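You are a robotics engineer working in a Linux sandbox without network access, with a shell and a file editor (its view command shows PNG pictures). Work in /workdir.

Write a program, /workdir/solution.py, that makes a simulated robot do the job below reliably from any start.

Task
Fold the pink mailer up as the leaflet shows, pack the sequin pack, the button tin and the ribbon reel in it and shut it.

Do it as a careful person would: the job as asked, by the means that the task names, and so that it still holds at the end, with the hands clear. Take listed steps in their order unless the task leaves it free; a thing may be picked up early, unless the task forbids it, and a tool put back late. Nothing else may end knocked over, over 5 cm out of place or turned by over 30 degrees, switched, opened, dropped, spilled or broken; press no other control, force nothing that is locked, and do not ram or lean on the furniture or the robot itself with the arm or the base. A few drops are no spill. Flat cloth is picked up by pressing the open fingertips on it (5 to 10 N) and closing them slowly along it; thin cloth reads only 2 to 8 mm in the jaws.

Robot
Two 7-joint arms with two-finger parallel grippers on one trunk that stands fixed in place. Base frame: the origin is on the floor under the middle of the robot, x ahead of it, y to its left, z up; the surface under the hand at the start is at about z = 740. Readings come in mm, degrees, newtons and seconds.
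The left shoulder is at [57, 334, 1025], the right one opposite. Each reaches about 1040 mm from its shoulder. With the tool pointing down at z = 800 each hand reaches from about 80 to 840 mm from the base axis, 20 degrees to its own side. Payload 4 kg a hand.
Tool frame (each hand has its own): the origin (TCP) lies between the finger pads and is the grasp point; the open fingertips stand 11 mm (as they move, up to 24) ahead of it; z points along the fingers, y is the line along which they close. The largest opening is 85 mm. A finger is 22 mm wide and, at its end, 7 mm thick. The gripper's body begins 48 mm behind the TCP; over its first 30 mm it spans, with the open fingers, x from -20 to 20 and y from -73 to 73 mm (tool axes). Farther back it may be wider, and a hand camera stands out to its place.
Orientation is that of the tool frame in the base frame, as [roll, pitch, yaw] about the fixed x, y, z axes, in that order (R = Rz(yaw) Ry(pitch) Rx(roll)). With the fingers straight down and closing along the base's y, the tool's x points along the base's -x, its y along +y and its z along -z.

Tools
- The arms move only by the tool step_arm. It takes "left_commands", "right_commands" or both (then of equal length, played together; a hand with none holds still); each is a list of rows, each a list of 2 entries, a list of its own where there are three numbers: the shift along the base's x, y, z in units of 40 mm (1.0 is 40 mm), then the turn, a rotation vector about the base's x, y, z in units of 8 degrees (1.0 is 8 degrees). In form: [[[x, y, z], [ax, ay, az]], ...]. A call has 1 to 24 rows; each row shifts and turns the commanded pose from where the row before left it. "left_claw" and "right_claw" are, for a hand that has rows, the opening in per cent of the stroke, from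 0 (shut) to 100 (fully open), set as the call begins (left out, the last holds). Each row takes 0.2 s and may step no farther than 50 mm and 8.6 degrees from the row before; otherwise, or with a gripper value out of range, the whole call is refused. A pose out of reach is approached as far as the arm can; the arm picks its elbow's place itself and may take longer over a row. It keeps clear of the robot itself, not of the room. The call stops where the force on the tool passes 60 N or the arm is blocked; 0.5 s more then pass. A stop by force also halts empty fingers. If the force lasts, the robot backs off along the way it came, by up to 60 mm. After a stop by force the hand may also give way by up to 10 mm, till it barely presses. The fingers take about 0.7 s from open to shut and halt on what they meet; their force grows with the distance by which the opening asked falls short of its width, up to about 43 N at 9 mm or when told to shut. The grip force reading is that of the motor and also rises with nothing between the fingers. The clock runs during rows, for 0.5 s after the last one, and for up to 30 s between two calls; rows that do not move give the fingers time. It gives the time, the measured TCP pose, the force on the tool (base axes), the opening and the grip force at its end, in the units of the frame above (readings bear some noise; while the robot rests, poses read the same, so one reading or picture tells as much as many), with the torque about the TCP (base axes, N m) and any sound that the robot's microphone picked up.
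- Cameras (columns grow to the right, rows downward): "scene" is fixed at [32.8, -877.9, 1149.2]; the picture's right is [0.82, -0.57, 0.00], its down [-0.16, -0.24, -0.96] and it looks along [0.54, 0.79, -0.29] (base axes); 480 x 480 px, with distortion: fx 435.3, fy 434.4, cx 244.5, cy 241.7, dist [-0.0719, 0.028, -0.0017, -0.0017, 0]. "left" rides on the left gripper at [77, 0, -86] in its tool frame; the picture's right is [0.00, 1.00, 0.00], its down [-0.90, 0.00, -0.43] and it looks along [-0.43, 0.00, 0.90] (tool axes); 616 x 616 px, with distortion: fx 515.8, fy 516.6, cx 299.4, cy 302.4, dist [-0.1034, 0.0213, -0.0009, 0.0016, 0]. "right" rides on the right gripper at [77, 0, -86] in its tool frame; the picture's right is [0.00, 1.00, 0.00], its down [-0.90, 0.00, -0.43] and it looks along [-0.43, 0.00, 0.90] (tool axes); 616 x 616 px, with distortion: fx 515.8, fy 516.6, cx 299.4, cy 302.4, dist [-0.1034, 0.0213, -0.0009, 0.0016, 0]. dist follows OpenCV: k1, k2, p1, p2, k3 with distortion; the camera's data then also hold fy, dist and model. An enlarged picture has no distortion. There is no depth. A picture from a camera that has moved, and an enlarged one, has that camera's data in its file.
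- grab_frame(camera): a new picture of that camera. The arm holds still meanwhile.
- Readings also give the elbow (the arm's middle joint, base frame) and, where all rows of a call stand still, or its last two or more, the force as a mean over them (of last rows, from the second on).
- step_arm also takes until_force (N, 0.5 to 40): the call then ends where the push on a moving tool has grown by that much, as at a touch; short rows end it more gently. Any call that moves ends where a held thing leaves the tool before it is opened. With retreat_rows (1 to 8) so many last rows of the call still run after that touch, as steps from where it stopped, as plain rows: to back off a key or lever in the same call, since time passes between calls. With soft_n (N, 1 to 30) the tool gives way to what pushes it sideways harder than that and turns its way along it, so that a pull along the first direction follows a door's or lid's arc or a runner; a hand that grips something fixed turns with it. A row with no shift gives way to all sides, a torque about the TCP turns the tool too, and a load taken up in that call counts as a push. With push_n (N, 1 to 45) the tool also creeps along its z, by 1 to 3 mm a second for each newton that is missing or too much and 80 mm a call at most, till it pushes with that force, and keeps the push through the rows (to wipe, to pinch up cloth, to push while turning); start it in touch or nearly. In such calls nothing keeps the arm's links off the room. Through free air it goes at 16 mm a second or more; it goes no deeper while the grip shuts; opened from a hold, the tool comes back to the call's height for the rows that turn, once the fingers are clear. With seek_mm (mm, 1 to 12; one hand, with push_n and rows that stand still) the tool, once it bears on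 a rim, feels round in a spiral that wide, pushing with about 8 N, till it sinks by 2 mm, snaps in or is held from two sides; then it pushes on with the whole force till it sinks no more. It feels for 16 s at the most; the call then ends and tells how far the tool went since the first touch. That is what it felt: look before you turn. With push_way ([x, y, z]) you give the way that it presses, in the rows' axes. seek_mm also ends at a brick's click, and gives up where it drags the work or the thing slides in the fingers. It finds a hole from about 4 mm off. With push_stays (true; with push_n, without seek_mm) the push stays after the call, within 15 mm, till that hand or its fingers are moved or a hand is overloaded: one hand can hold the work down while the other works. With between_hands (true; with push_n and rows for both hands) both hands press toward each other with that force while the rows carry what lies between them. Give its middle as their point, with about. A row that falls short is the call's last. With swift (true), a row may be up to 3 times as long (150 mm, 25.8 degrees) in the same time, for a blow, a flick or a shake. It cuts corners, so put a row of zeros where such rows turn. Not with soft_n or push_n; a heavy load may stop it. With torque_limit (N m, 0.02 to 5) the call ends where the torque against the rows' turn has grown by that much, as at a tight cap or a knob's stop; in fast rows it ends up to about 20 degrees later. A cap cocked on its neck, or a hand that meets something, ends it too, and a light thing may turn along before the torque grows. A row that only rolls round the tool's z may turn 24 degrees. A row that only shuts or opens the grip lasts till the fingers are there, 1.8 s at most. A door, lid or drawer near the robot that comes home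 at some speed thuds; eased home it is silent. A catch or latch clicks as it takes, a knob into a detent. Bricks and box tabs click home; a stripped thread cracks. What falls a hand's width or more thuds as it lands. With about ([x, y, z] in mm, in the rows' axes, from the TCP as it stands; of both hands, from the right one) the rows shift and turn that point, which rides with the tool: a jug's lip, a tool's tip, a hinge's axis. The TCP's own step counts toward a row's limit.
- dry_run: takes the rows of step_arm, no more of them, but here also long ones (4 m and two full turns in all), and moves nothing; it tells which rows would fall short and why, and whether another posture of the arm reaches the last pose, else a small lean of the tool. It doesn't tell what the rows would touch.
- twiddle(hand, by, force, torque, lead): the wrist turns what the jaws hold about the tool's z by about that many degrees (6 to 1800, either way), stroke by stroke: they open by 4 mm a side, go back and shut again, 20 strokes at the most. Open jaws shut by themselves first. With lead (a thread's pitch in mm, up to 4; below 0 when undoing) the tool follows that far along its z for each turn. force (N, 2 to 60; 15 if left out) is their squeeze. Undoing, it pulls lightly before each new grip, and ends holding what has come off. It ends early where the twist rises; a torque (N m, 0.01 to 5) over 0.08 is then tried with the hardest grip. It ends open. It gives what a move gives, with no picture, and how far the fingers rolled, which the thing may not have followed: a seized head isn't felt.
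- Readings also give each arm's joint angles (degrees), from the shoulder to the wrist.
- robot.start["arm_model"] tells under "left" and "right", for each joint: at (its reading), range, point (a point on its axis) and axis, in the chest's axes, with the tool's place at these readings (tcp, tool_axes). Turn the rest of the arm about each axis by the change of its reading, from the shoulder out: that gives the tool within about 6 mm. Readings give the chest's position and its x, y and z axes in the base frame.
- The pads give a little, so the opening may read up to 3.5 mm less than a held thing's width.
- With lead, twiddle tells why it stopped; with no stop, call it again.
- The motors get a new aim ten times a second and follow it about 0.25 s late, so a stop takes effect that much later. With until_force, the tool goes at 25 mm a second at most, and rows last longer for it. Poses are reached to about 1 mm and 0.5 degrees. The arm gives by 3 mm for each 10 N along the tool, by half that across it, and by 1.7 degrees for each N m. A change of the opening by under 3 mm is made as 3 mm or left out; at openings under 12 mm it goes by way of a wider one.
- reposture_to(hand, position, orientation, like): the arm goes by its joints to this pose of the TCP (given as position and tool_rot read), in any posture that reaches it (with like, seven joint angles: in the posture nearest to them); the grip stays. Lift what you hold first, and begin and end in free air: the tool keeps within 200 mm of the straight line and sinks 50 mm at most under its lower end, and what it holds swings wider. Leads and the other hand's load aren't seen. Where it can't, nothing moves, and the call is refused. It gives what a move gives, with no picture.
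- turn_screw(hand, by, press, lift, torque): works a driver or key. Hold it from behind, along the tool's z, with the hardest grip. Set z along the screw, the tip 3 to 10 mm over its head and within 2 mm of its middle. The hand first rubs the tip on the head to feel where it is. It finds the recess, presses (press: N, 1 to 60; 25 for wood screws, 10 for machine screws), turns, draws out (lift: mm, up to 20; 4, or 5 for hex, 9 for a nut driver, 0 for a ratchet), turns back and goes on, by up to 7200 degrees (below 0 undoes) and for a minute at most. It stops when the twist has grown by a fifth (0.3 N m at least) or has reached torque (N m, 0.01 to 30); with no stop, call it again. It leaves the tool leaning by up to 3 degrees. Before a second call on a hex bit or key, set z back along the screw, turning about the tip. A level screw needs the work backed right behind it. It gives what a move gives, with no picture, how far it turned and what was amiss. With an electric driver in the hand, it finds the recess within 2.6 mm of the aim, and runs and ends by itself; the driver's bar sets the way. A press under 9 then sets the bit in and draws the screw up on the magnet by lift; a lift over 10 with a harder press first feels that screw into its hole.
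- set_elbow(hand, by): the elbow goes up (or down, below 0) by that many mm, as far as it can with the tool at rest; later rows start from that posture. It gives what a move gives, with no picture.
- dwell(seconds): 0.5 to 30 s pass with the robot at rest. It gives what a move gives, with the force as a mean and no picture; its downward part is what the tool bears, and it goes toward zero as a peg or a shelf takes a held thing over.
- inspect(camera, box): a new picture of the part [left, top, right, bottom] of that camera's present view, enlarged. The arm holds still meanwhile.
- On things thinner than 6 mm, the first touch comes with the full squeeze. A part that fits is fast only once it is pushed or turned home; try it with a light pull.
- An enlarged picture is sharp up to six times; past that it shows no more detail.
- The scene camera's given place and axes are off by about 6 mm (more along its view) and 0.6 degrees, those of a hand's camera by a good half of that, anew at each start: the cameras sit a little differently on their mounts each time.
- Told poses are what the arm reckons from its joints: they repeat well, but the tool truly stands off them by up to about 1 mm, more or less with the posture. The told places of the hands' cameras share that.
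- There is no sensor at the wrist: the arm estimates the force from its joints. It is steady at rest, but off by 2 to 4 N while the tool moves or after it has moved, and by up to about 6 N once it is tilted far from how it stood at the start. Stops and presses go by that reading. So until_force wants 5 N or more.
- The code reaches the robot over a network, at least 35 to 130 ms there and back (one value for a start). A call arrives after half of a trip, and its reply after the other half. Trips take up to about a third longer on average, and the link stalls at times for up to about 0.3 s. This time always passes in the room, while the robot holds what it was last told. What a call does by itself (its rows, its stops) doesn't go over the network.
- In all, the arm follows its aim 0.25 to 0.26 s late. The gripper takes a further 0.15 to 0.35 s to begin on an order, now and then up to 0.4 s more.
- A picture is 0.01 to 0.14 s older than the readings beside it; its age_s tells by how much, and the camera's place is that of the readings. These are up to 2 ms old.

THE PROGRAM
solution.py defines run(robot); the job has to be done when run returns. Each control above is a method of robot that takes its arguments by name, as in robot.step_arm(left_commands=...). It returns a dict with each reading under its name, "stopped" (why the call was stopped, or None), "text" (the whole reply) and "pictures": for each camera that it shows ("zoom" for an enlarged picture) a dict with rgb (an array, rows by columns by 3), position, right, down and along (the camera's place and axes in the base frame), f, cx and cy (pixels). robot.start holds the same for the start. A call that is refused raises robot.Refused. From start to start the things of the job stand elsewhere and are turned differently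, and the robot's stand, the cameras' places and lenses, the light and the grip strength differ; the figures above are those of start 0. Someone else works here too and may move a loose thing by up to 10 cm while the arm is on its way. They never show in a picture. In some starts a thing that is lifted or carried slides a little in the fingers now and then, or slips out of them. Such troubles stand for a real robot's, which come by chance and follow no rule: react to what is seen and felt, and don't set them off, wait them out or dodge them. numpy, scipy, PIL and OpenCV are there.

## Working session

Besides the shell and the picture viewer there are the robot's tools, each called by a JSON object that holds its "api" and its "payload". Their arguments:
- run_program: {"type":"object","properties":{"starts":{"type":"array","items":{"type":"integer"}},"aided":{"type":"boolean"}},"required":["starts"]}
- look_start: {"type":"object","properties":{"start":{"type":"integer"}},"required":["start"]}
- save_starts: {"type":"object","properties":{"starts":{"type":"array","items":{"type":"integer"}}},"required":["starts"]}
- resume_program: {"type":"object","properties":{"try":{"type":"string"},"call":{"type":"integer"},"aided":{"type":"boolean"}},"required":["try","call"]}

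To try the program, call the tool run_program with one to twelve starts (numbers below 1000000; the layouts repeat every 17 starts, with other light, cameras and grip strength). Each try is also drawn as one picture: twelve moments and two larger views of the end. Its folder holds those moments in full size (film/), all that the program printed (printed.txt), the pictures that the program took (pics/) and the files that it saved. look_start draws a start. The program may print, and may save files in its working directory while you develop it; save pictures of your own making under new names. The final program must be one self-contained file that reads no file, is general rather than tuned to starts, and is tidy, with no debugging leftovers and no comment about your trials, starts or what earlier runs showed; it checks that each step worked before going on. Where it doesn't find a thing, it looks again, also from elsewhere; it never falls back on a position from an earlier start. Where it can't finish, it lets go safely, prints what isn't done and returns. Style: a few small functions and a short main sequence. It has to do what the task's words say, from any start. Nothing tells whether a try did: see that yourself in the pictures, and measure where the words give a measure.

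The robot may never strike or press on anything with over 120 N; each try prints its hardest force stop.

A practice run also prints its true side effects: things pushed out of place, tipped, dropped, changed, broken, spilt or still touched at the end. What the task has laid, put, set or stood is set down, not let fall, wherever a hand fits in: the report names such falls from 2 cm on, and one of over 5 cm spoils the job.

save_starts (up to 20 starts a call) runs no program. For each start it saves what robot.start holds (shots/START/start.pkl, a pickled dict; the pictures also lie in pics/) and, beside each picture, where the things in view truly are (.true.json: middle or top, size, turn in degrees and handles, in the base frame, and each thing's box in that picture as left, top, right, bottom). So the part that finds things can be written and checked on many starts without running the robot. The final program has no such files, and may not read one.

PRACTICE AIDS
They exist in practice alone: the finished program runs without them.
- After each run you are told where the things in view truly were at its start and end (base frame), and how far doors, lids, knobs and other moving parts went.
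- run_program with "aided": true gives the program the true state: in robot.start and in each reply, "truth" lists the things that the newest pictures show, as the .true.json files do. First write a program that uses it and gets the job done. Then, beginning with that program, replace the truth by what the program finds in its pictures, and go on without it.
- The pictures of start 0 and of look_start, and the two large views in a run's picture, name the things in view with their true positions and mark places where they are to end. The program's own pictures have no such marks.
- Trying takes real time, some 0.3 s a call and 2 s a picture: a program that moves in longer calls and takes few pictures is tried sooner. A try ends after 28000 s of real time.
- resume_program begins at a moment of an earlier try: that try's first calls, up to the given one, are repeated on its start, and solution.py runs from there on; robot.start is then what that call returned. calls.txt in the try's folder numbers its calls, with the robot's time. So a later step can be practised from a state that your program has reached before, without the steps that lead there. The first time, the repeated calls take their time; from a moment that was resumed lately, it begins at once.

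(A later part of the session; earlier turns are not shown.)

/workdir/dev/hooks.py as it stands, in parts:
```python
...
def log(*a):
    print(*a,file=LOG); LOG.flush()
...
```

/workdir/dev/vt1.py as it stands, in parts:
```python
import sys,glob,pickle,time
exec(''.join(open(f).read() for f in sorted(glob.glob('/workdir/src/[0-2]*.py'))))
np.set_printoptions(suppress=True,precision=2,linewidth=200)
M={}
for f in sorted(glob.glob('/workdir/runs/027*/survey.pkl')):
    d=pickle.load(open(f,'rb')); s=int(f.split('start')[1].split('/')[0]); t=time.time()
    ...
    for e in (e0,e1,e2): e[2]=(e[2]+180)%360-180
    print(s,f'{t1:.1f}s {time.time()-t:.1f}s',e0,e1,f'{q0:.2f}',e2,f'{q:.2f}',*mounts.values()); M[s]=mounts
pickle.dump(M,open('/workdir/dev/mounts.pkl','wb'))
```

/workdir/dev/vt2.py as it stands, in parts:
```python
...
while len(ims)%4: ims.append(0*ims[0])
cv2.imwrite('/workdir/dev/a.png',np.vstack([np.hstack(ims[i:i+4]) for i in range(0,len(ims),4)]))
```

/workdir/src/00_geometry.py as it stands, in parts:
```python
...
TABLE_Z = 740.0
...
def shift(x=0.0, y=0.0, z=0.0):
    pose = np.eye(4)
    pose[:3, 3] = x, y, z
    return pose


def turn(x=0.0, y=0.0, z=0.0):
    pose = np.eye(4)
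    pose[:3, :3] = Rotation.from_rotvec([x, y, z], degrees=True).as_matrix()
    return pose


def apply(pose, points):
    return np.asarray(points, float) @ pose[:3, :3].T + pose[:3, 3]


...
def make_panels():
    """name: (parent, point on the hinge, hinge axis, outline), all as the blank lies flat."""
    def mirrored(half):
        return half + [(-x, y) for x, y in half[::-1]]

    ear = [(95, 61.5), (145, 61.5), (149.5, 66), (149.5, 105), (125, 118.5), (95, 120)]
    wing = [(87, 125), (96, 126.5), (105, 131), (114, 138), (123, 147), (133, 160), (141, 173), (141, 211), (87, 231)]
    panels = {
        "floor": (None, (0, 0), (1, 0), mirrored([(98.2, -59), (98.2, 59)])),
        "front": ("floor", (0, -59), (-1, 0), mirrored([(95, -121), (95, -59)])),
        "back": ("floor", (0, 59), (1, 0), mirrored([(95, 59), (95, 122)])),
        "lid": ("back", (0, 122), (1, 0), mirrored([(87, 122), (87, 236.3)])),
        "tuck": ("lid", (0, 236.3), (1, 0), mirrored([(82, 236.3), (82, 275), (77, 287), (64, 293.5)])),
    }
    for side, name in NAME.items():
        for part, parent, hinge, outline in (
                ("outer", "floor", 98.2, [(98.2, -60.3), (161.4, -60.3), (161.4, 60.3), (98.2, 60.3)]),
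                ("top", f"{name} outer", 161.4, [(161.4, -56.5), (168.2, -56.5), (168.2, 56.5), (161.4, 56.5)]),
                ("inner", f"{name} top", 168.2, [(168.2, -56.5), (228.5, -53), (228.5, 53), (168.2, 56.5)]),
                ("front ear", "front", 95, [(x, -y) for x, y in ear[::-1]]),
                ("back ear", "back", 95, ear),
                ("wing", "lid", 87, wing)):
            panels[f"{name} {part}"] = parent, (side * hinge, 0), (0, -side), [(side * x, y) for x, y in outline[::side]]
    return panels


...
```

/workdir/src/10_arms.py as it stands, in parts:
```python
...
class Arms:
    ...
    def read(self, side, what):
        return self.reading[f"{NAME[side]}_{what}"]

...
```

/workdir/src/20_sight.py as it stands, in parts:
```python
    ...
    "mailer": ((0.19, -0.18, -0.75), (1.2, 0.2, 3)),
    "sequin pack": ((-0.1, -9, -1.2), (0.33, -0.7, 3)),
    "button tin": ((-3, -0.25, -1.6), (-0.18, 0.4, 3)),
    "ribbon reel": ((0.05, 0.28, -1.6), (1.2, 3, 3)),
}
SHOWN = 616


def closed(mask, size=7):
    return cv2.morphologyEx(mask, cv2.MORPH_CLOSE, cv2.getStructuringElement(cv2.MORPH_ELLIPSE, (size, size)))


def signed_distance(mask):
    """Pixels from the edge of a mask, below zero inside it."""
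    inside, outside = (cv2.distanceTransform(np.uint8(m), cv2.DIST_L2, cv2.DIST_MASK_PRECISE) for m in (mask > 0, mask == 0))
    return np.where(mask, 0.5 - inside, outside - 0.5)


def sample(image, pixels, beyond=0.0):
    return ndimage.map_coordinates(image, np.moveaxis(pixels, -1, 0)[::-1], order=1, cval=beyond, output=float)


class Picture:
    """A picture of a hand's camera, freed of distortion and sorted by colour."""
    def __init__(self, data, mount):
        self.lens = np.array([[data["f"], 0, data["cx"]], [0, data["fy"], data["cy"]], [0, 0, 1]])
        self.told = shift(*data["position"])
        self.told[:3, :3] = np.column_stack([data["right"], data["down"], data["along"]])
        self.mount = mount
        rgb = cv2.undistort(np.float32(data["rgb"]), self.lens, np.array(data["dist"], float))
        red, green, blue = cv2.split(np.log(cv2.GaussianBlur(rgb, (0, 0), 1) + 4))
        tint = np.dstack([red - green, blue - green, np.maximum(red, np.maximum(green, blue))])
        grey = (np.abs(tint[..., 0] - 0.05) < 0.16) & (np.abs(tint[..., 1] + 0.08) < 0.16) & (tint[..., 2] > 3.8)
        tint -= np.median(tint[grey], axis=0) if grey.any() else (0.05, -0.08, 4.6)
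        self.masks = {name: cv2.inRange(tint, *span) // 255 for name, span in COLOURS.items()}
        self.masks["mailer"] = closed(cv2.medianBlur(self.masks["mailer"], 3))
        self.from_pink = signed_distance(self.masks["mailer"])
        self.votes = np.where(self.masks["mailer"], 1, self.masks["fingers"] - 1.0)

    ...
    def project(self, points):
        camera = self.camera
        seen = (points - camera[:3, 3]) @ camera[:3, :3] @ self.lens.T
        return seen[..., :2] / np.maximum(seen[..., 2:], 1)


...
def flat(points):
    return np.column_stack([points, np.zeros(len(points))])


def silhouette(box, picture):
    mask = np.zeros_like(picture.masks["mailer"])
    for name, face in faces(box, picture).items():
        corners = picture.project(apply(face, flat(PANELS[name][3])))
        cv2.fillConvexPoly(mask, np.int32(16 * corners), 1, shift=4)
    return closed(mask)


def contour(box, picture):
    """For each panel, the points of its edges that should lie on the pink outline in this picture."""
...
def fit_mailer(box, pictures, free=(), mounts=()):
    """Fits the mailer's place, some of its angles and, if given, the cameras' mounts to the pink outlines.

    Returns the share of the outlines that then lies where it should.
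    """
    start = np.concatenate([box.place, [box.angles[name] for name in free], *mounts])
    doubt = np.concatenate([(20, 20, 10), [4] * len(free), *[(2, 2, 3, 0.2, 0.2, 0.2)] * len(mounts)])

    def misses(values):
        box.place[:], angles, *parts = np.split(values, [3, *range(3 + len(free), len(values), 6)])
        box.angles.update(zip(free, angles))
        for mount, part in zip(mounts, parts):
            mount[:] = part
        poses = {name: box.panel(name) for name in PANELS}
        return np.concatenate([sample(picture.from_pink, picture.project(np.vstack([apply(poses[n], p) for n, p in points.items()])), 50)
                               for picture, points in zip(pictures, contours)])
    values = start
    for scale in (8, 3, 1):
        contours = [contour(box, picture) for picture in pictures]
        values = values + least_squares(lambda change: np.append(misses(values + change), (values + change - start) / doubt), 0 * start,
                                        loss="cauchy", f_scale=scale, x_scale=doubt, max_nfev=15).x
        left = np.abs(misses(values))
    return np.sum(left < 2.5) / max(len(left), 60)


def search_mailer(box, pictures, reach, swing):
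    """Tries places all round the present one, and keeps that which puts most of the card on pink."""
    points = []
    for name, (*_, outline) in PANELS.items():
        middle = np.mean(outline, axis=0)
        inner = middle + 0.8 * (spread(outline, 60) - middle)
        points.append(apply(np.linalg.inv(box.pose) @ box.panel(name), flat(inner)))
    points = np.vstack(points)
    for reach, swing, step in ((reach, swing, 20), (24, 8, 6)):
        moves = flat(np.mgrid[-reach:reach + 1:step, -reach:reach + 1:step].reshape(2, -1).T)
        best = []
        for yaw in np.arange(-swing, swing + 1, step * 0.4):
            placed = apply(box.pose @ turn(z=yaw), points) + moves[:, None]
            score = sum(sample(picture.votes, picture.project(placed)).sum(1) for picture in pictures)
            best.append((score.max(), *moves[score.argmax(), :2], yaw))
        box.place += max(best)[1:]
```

```bash
cd /workdir && python - <<'E'
import re
s=open('src/00_geometry.py').read()
s=s.replace("[(87, 125), (96, 126.5), (105, 131), (114, 138), (123, 147), (133, 160), (141, 173), (141, 211), (87, 231)]","[(87, 124.5), (96, 125.5), (105, 130), (113, 136), (122, 145), (132, 158), (141, 173), (141, 211), (87, 230.5)]")
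open('src/00_geometry.py','w').write(s)
s=open('src/20_sight.py').read()
old=s[s.index("    values = start\n"):s.index("def search_mailer")]
new='''
    def cost(change):
        softened = scale * np.arcsinh(misses(start + change) / scale)
        return np.append(softened / (1 + np.abs(softened) / scale) ** 0.5, change / doubt)
    change = 0 * start
    for scale in (10, 4, 1.5):
        contours = [contour(box, picture) for picture in pictures]
        change = least_squares(cost, change, x_scale=doubt, max_nfev=15).x
        left = np.abs(misses(start + change))
    return np.sum(left < 2.5) / max(len(left), 60)


'''
new=new.replace("""        softened = scale * np.arcsinh(misses(start + change) / scale)
        return np.append(softened / (1 + np.abs(softened) / scale) ** 0.5, change / doubt)
""","""        return np.append(scale * np.arctan(misses(start + change) / scale), change / doubt)
""")
s=s.replace(old,new)
s+='''

def corners(item):
    length, width, height = ITEMS[item]
    round_rim = np.column_stack([np.cos(ROUND), np.sin(ROUND)])
    rim = round_rim if length == width else np.array([(1, 1), (1, -1), (-1, -1), (-1, 1)])
    return np.array([(x * length / 2, y * width / 2, z) for x, y in rim for z in (0, height)])


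def standing(x, y, yaw=0.0):
    return shift(x, y, TABLE_Z) @ turn(z=yaw)


def find_item(item, pictures):
    """The place (x, y, yaw) at which the item best fills a patch of its colour, or None."""
    ways, points, found = np.array([np.cos(ROUND), np.sin(ROUND)]), corners(item), []
    for picture in pictures:
        camera = picture.camera
        for patch in cv2.findContours(closed(picture.masks[item]), cv2.RETR_EXTERNAL, cv2.CHAIN_APPROX_SIMPLE)[0]:
            ray = camera[:3, :3] @ np.linalg.solve(picture.lens, (*patch.mean(axis=(0, 1)), 1))
            if cv2.contourArea(patch) < 500 or ray[2] > -0.3:
                continue
            depth = (TABLE_Z - camera[2, 3]) / ray[2]

            def misses(place):
                pixels = picture.project(apply(standing(*place), points))
                return ((pixels @ ways).max(0) - (patch[:, 0] @ ways).max(0)) * depth / picture.lens[0, 0]
            for yaw in (0, 60, 120):
                fit = least_squares(misses, (*(camera[:2, 3] + depth * ray[:2]), yaw), loss="soft_l1", max_nfev=30)
                found.append((np.abs(fit.fun).mean(), *fit.x))
    return np.array(min(found)[1:]) if found and min(found)[0] < 3 else None


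def map_table(pictures):
    """For each cell of the grid, how far it lies from the table's edges and from what stands on it besides the job's things."""
    bare = np.zeros(GRID.shape[:2], np.uint8)
    for picture in pictures:
        usable = np.max([mask for name, mask in picture.masks.items() if name not in ("fingers", "mailer")], axis=0)
        bare |= sample(closed(usable | picture.masks["mailer"], 15), picture.project(GRID)) > 0.5
    return -signed_distance(bare) * CELL
'''
s=s.replace("SHOWN = 616\n",'''SHOWN = 616
ITEMS = {"sequin pack": (75, 40, 16), "button tin": (51, 51, 17), "ribbon reel": (52, 52, 17)}
ROUND = np.radians(np.arange(0, 360, 10))
CELL = 5
GRID = np.dstack([*np.mgrid[150:1000:CELL, -750:750:CELL], np.full((170, 300), TABLE_Z)])
''')
open('src/20_sight.py','w').write(s)
E
python dev/vt1.py; cat > dev/vt4.py <<'E'
import sys,glob,pickle,time
exec(''.join(open(f).read() for f in sorted(glob.glob('/workdir/src/[0-2]*.py'))))
np.set_printoptions(suppress=True,precision=1,linewidth=200)
M=pickle.load(open('/workdir/dev/mounts.pkl','rb')); ims=[]
for f in sorted(glob.glob('/workdir/runs/027*/survey.pkl')):
    d=pickle.load(open(f,'rb')); s=int(f.split('start')[1].split('/')[0]); t=time.time()
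    P=[Picture(v['pic'],M[s][v['side']]) for v in d['views']]; out=[]
    for n in ITEMS:
        T=d['truth'][n]; 
        for p in [P]+[[p] for p in P]:
            r=find_item(n,p)
            if r is not None:
                e=r-[*T['centre'][:2],T['yaw']]; e[2]=(e[2]+90)%180-90; out.append(('|' if len(p)>1 else '')+','.join(f'{x:.0f}' for x in (e if 'pack' in n else e[:2])))
    print(s,' '.join(out),f'{time.time()-t:.1f}')
    m=map_table(P); im=cv2.applyColorMap(np.uint8(np.clip(m*1.2+40,0,255)),cv2.COLORMAP_JET); im[m<0]=0
    if 'leaflet' in d['truth']:
        l=d['truth']['leaflet']; c=apply(standing(*l['centre'][:2],l['yaw']),flat(np.array([(-1,-1),(1,-1),(1,1),(-1,1)])*l['size'][:2]/2))
        cv2.polylines(im,[np.int32((c[:,1::-1]-(-750,150))/5)],True,(255,255,255),1)
    im=im[::-1,::-1].copy(); cv2.putText(im,str(s),(4,14),0,0.5,(255,255,255),1); ims.append(im)
while len(ims)%4: ims.append(0*ims[0])
cv2.imwrite('/workdir/dev/a.png',np.vstack([np.hstack(ims[i:i+4]) for i in range(0,len(ims),4)]))
E
python dev/vt4.py
```

```text
0 0.7s 2.3s [ 5.8  -4.2   0.97] [ 1.86 -0.15 -0.01] 0.49 [-1.04 -0.04  0.02] 0.96 [ 2.48 -2.67  8.6   0.09  0.24  0.2 ] [ 0.39 -3.44  7.94  0.07 -0.19  0.09]
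1 0.9s 2.3s [-2.99  3.02  0.39] [1.04 2.56 0.04] 0.58 [-0.83  1.56  0.24] 0.96 [-3.03 -0.8  -6.92  0.13  0.52 -0.47] [-5.39 -0.8   6.24 -0.03  0.25  0.05]
11 0.8s 2.7s [ 5.36 -0.1  -0.08] [ 3.07  1.98 -0.09] 0.69 [1.2  0.09 0.17] 0.96 [ 1.13 -3.76  0.34 -0.21  0.18 -0.29] [-3.    1.8   8.72  0.26  0.22  0.02]
12 0.6s 2.2s [-8.69 -1.05  0.83] [-1.01  1.7  -0.4 ] 0.57 [-0.84  1.18 -0.1 ] 0.97 [ 2.87  1.79  9.28 -0.24 -0.02  0.04] [ 0.87  3.    1.7   0.13 -0.   -0.42]
13 0.5s 2.3s [ 3.98 -0.01  0.44] [ 2.   -0.86  0.24] 0.57 [-0.74  1.17 -0.1 ] 0.95 [ 1.48 -3.34  7.96 -0.29 -0.09  0.31] [-2.41 -5.31  3.84  0.04  0.19  0.09]
15 0.8s 2.3s [ 4.04  3.04 -1.15] [-0.23  1.43  0.03] 0.68 [-0.37  0.56  0.12] 0.95 [-2.7  -0.88  5.36  0.02  0.19 -0.08] [-2.34  2.63  6.24  0.02  0.06 -0.26]
4 0.8s 2.6s [ 7.32  0.93 -1.22] [ 0.86  0.44 -0.32] 0.75 [-0.87  1.35  0.04] 0.95 [ 2.18 -5.27 -2.39 -0.25  0.02 -0.01] [-2.86  1.67  5.35  0.28  0.47 -0.2 ]
5 0.7s 2.7s [ 7.9  -3.06  1.62] [3.23 1.23 0.13] 0.48 [ 0.47 -0.26 -0.01] 0.95 [ 1.95 -1.57  4.65  0.08 -0.03  0.23] [-1.43 -4.87  5.98  0.13 -0.01  0.08]
7 0.8s 2.3s [ 3.07 -0.    0.39] [ 0.59 -2.26 -0.2 ] 0.71 [-0.25 -0.6  -0.03] 0.96 [ 1.38 -1.09 -0.35  0.05  0.25  0.08] [ 3.42 -1.23 -3.59 -0.12 -0.28 -0.27]
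8 0.6s 2.0s [ 2.13 -1.06  0.51] [-2.12 -1.46 -0.05] 0.55 [-0.59 -0.68  0.02] 0.96 [ 1.39 -0.53 10.02  0.16 -0.    0.08] [ 0.73 -1.62 -4.01 -0.25  0.25  0.03]
0 |1,0,-1 1,0,-1 1,1,-0 |-2,2 -1,1 -2,2 |-1,-1 1,1 -1,-1 0.7
1 |-2,-1,1 -2,-1,1 |0,2 2,1 0,2 0.5
11 |1,-1,1 1,-1,1 2,-1,0 |3,-1 3,-1 1,-0 |1,0 1,0 0.6
12 |1,-0,-0 1,-0,-0 0,-0,-1 |-1,1 -1,1 0.5
13 |-0,0,0 0,1,0 -0,1,2 -0,0,0 -0,2,2 |-1,0 -1,0 |-0,3 -0,3 0.5
15 |1,-0,1 1,-0,1 |1,0 3,0 1,0 |1,1 3,1 1,1 0.5
4 |-0,0,1 -0,0,1 |1,2 1,4 1,2 |1,1 1,1 1,3 0.5
5 |1,-3,-0 1,-2,-1 1,-1,-0 1,-3,-0 |1,-1 1,0 1,-1 0.5
7 |-0,-2,-0 -0,-1,2 -0,-2,-0 |1,-1 1,-1 |1,0 1,0 0.4
8 |1,-0,-1 1,-0,-1 1,-0,1 0,2,-1 |-1,1 -0,-1 -1,1 -0,0 -0,-1 -1,1 0.6
```

View /workdir/dev/a.png

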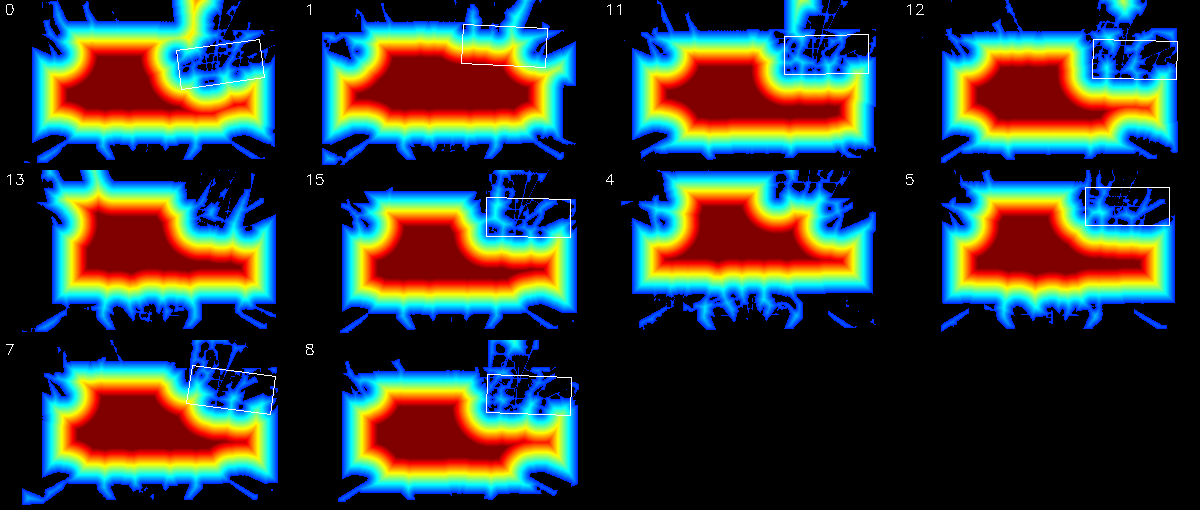

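```bash
cd /workdir && cat > dev/vt5.py <<'E'
import sys,glob,pickle,time
exec(''.join(open(f).read() for f in sorted(glob.glob('/workdir/src/[0-2]*.py'))))
rows=[]
for s in map(int,sys.argv[1:]):
    d=pickle.load(open(f'/workdir/runs/027_start{s}/survey.pkl','rb')); a=[];b=[]
    for v in d['views'][1::2]:
        p=Picture(v['pic'],np.zeros(6)); im=cv2.undistort(v['pic']['rgb'],p.lens,np.array(v['pic']['dist']))[:,:,::-1]
        m=np.zeros_like(im)
        for n,c in zip(COLOURS,((130,130,130),(90,40,0),(180,130,255),(0,255,255),(0,255,0),(255,0,130))): m[p.masks[n]>0]=c
        a+=[cv2.resize(x,(270,270),interpolation=cv2.INTER_AREA) for x in (im,m)]
    rows.append(np.hstack(a))
cv2.imwrite('/workdir/dev/a.png',np.vstack(rows))
E
python dev/vt5.py 1 4 12
```

```text
(no output)
```

View /workdir/dev/a.png

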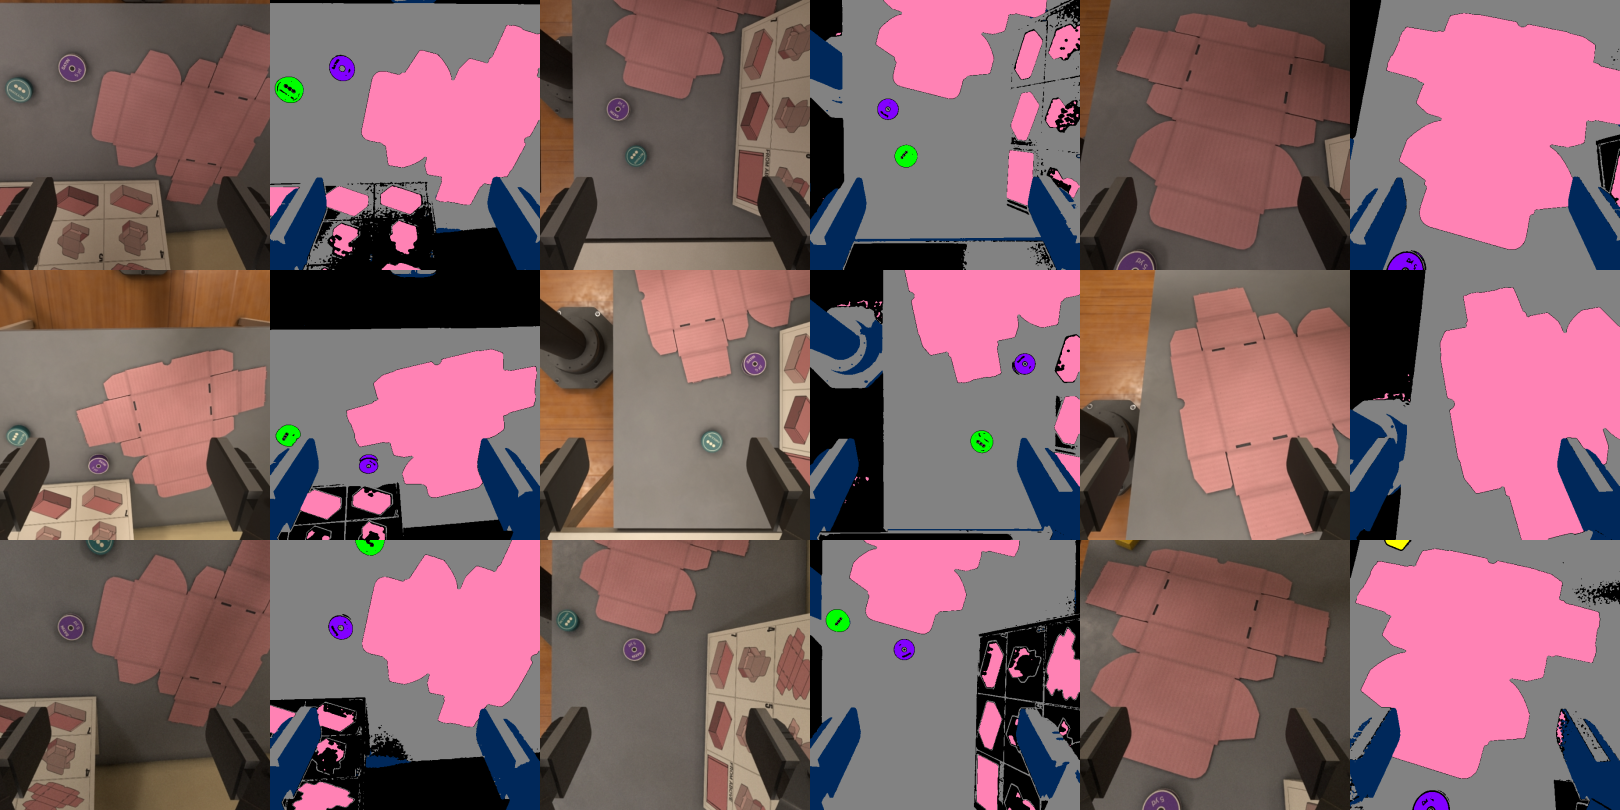

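```bash
cd /workdir && cat > dev/vt6.py <<'E'
import sys,glob,pickle,time
exec(''.join(open(f).read() for f in sorted(glob.glob('/workdir/src/[0-2]*.py'))))
M=pickle.load(open('/workdir/dev/mounts.pkl','rb')); rows=[]
for n in ITEMS:
  a=[];b=[]
  for s in (0,1,4,7,8,12,13,15):
    d=pickle.load(open(f'/workdir/runs/027_start{s}/survey.pkl','rb')); T=d['truth'][n]
    for v in d['views']:
        p=Picture(v['pic'],M[s][v['side']]); uv=p.project(apply(standing(*T['centre'][:2],T['yaw']),corners(n))); c=uv.mean(0).astype(int)
        if c.min()>55 and c[0]<560 and c[1]<420:
            im=cv2.undistort(v['pic']['rgb'],p.lens,np.array(v['pic']['dist'])); L=np.log(cv2.GaussianBlur(np.float32(im),(0,0),1)+4)
            t=np.dstack([L[...,0]-L[...,1],L[...,2]-L[...,1]]); t-=np.median(t[p.masks['table']>0],axis=0)
            w={'s':-t[...,1]/1.6,'b':-t[...,0]/0.8,'r':t[...,1]/0.8}[n[0]]
            cut=lambda x:cv2.resize(x[c[1]-50:c[1]+50,c[0]-50:c[0]+50],(200,200),interpolation=cv2.INTER_CUBIC)
            A=cut((255*(im[:,:,::-1]/255.)**0.7).astype(np.uint8)); B=cut(cv2.applyColorMap(np.uint8(np.clip(w*255,0,255)),cv2.COLORMAP_JET))
            cv2.polylines(B,[cv2.convexHull(np.int32(16*((uv-c+50.25)*2)))],True,(255,255,255),1,shift=4); a.append(A); b.append(B); break
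  rows+=[np.hstack(a),np.hstack(b)]
cv2.imwrite('/workdir/dev/a.png',np.vstack([np.pad(r,((0,0),(0,1600-r.shape[1]),(0,0))) for r in rows]))
E
python dev/vt6.py
```

```text
(no output)
```

View /workdir/dev/a.png

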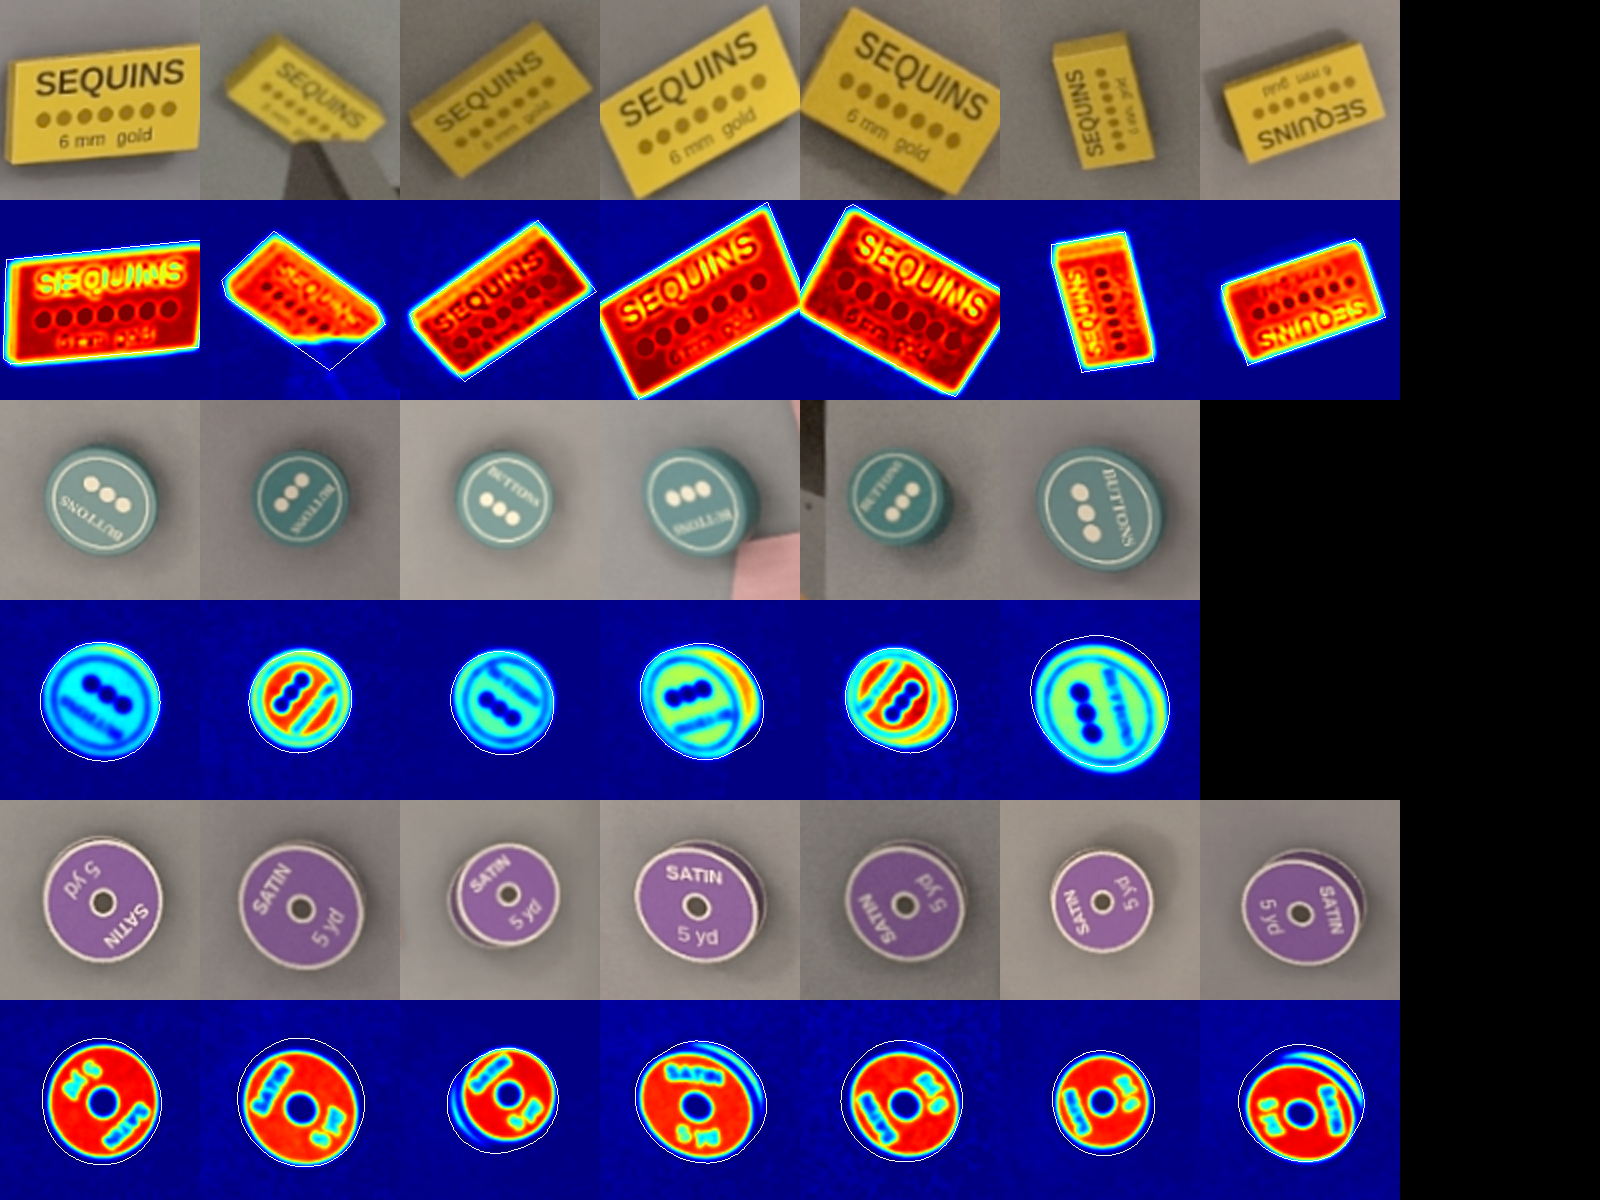

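```bash
cd /workdir && python - <<'E'
s=open('src/20_sight.py').read()
s=s.replace('"button tin": ((-3, -0.25, -1.6), (-0.18, 0.4, 3))','"button tin": ((-3, -0.25, -1.6), (-0.12, 0.4, 3))').replace('"ribbon reel": ((0.05, 0.28, -1.6), (1.2, 3, 3))','"ribbon reel": ((0.05, 0.36, -1.2), (1.2, 3, 3))').replace('(0.33, -0.7, 3)','(0.33, -0.6, 3)')
old=s[s.index("def corners(item)"):s.index("def standing")]
s=s.replace(old,"")
s=s.replace('''ITEMS = {"sequin pack": (75, 40, 16), "button tin": (51, 51, 17), "ribbon reel": (52, 52, 17)}
ROUND = np.radians(np.arange(0, 360, 10))
''','''ROUND = np.array([(np.cos(angle), np.sin(angle)) for angle in np.radians(range(0, 360, 10))])
# For each item, its width between the fingers and points round the part of it that has its colour.
ITEMS = {
    "sequin pack": (75, [(x, y, z) for x in (-37.5, 37.5) for y in (-20, 20) for z in (0, 16)]),
    "button tin": (51, [(x, y, z) for x, y in 25.5 * ROUND for z in (0, 17)]),
    "ribbon reel": (52, [(x, y, 17) for x, y in 23.3 * ROUND]),
}
''')
s=s.replace("    ways, points, found = np.array([np.cos(ROUND), np.sin(ROUND)]), corners(item), []\n","    found = []\n")
s=s.replace("apply(standing(*place), points))\n                return ((pixels @ ways).max(0) - (patch[:, 0] @ ways).max(0))","apply(standing(*place), ITEMS[item][1]))\n                return ((pixels @ ROUND.T).max(0) - (patch[:, 0] @ ROUND.T).max(0))")
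s=s.replace("closed(picture.masks[item])","closed(picture.masks[item], 3)")
s=s.replace("""        self.masks["mailer"] = closed(""","""        self.masks["table"] &= cv2.morphologyEx(tint[..., 2], cv2.MORPH_GRADIENT, np.ones((5, 5))) < 0.13
        self.masks["mailer"] = closed(""")
old=s[s.index("def map_table"):]
s=s.replace(old,'''def map_table(box, pictures):
    """For each cell of the grid, how far it lies from the table's edges and from things that are not part of the job."""
    bare = np.zeros(GRID.shape[:2], bool)
    for picture in pictures:
        ours = np.max([silhouette(box, picture), *(picture.masks[item] for item in ITEMS)], axis=0)
        plain = cv2.erode(picture.masks["table"] | cv2.dilate(ours, np.ones((33, 33))), np.ones((5, 5)))
        bare |= ndimage.binary_opening(sample(plain, picture.project(GRID)) > 0.5, np.ones((11, 11)))
    return -signed_distance(bare) * CELL
''')
open('src/20_sight.py','w').write(s)
E
sed -i 's/m=map_table(P)/box=Mailer(*d["place"]); m=map_table(box,P)/' dev/vt4.py; python dev/vt4.py
```

```text
0 |1,0,-0 1,0,-0 0,1,-1 |-2,2 -1,1 -2,2 |-1,1 -1,1 -1,1 -1,0 -0,1 0.7
1 |-2,-1,1 -2,-1,1 |0,2 2,1 0,2 |1,0 1,0 0,1 0.5
11 |1,-1,1 1,-1,1 2,-1,0 |3,-1 3,-1 1,-0 |2,-1 2,-1 1,0 1,3 0.6
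12 |1,-0,-0 1,-0,-0 0,-0,-0 |-1,1 -1,1 |-0,2 -0,2 -1,1 0.5
13 |-0,0,0 -0,1,0 -1,1,1 -0,0,0 -1,2,1 |-1,0 -1,0 |-1,2 -1,2 -1,1 0.5
15 |0,-0,0 0,-0,0 |3,0 3,0 1,0 |1,1 2,1 1,1 0.5
4 |-0,0,1 -0,0,1 |1,2 1,4 1,2 |0,2 -0,2 -0,3 0,2 0.5
5 |1,-3,-0 1,-1,0 1,-1,-0 1,-3,-0 |1,-1 1,0 1,-1 |1,0 1,0 2,-0 0.4
7 |-0,-2,-0 -0,-1,1 -0,-2,-0 |0,-1 0,-1 |0,-1 -0,0 0,-1 0.4
8 |1,-1,-1 1,-1,-1 1,-0,1 0,2,-1 |-1,1 -0,-1 -1,1 -0,0 -1,-1 -1,1 |-1,-0 -1,-0 0.6
```

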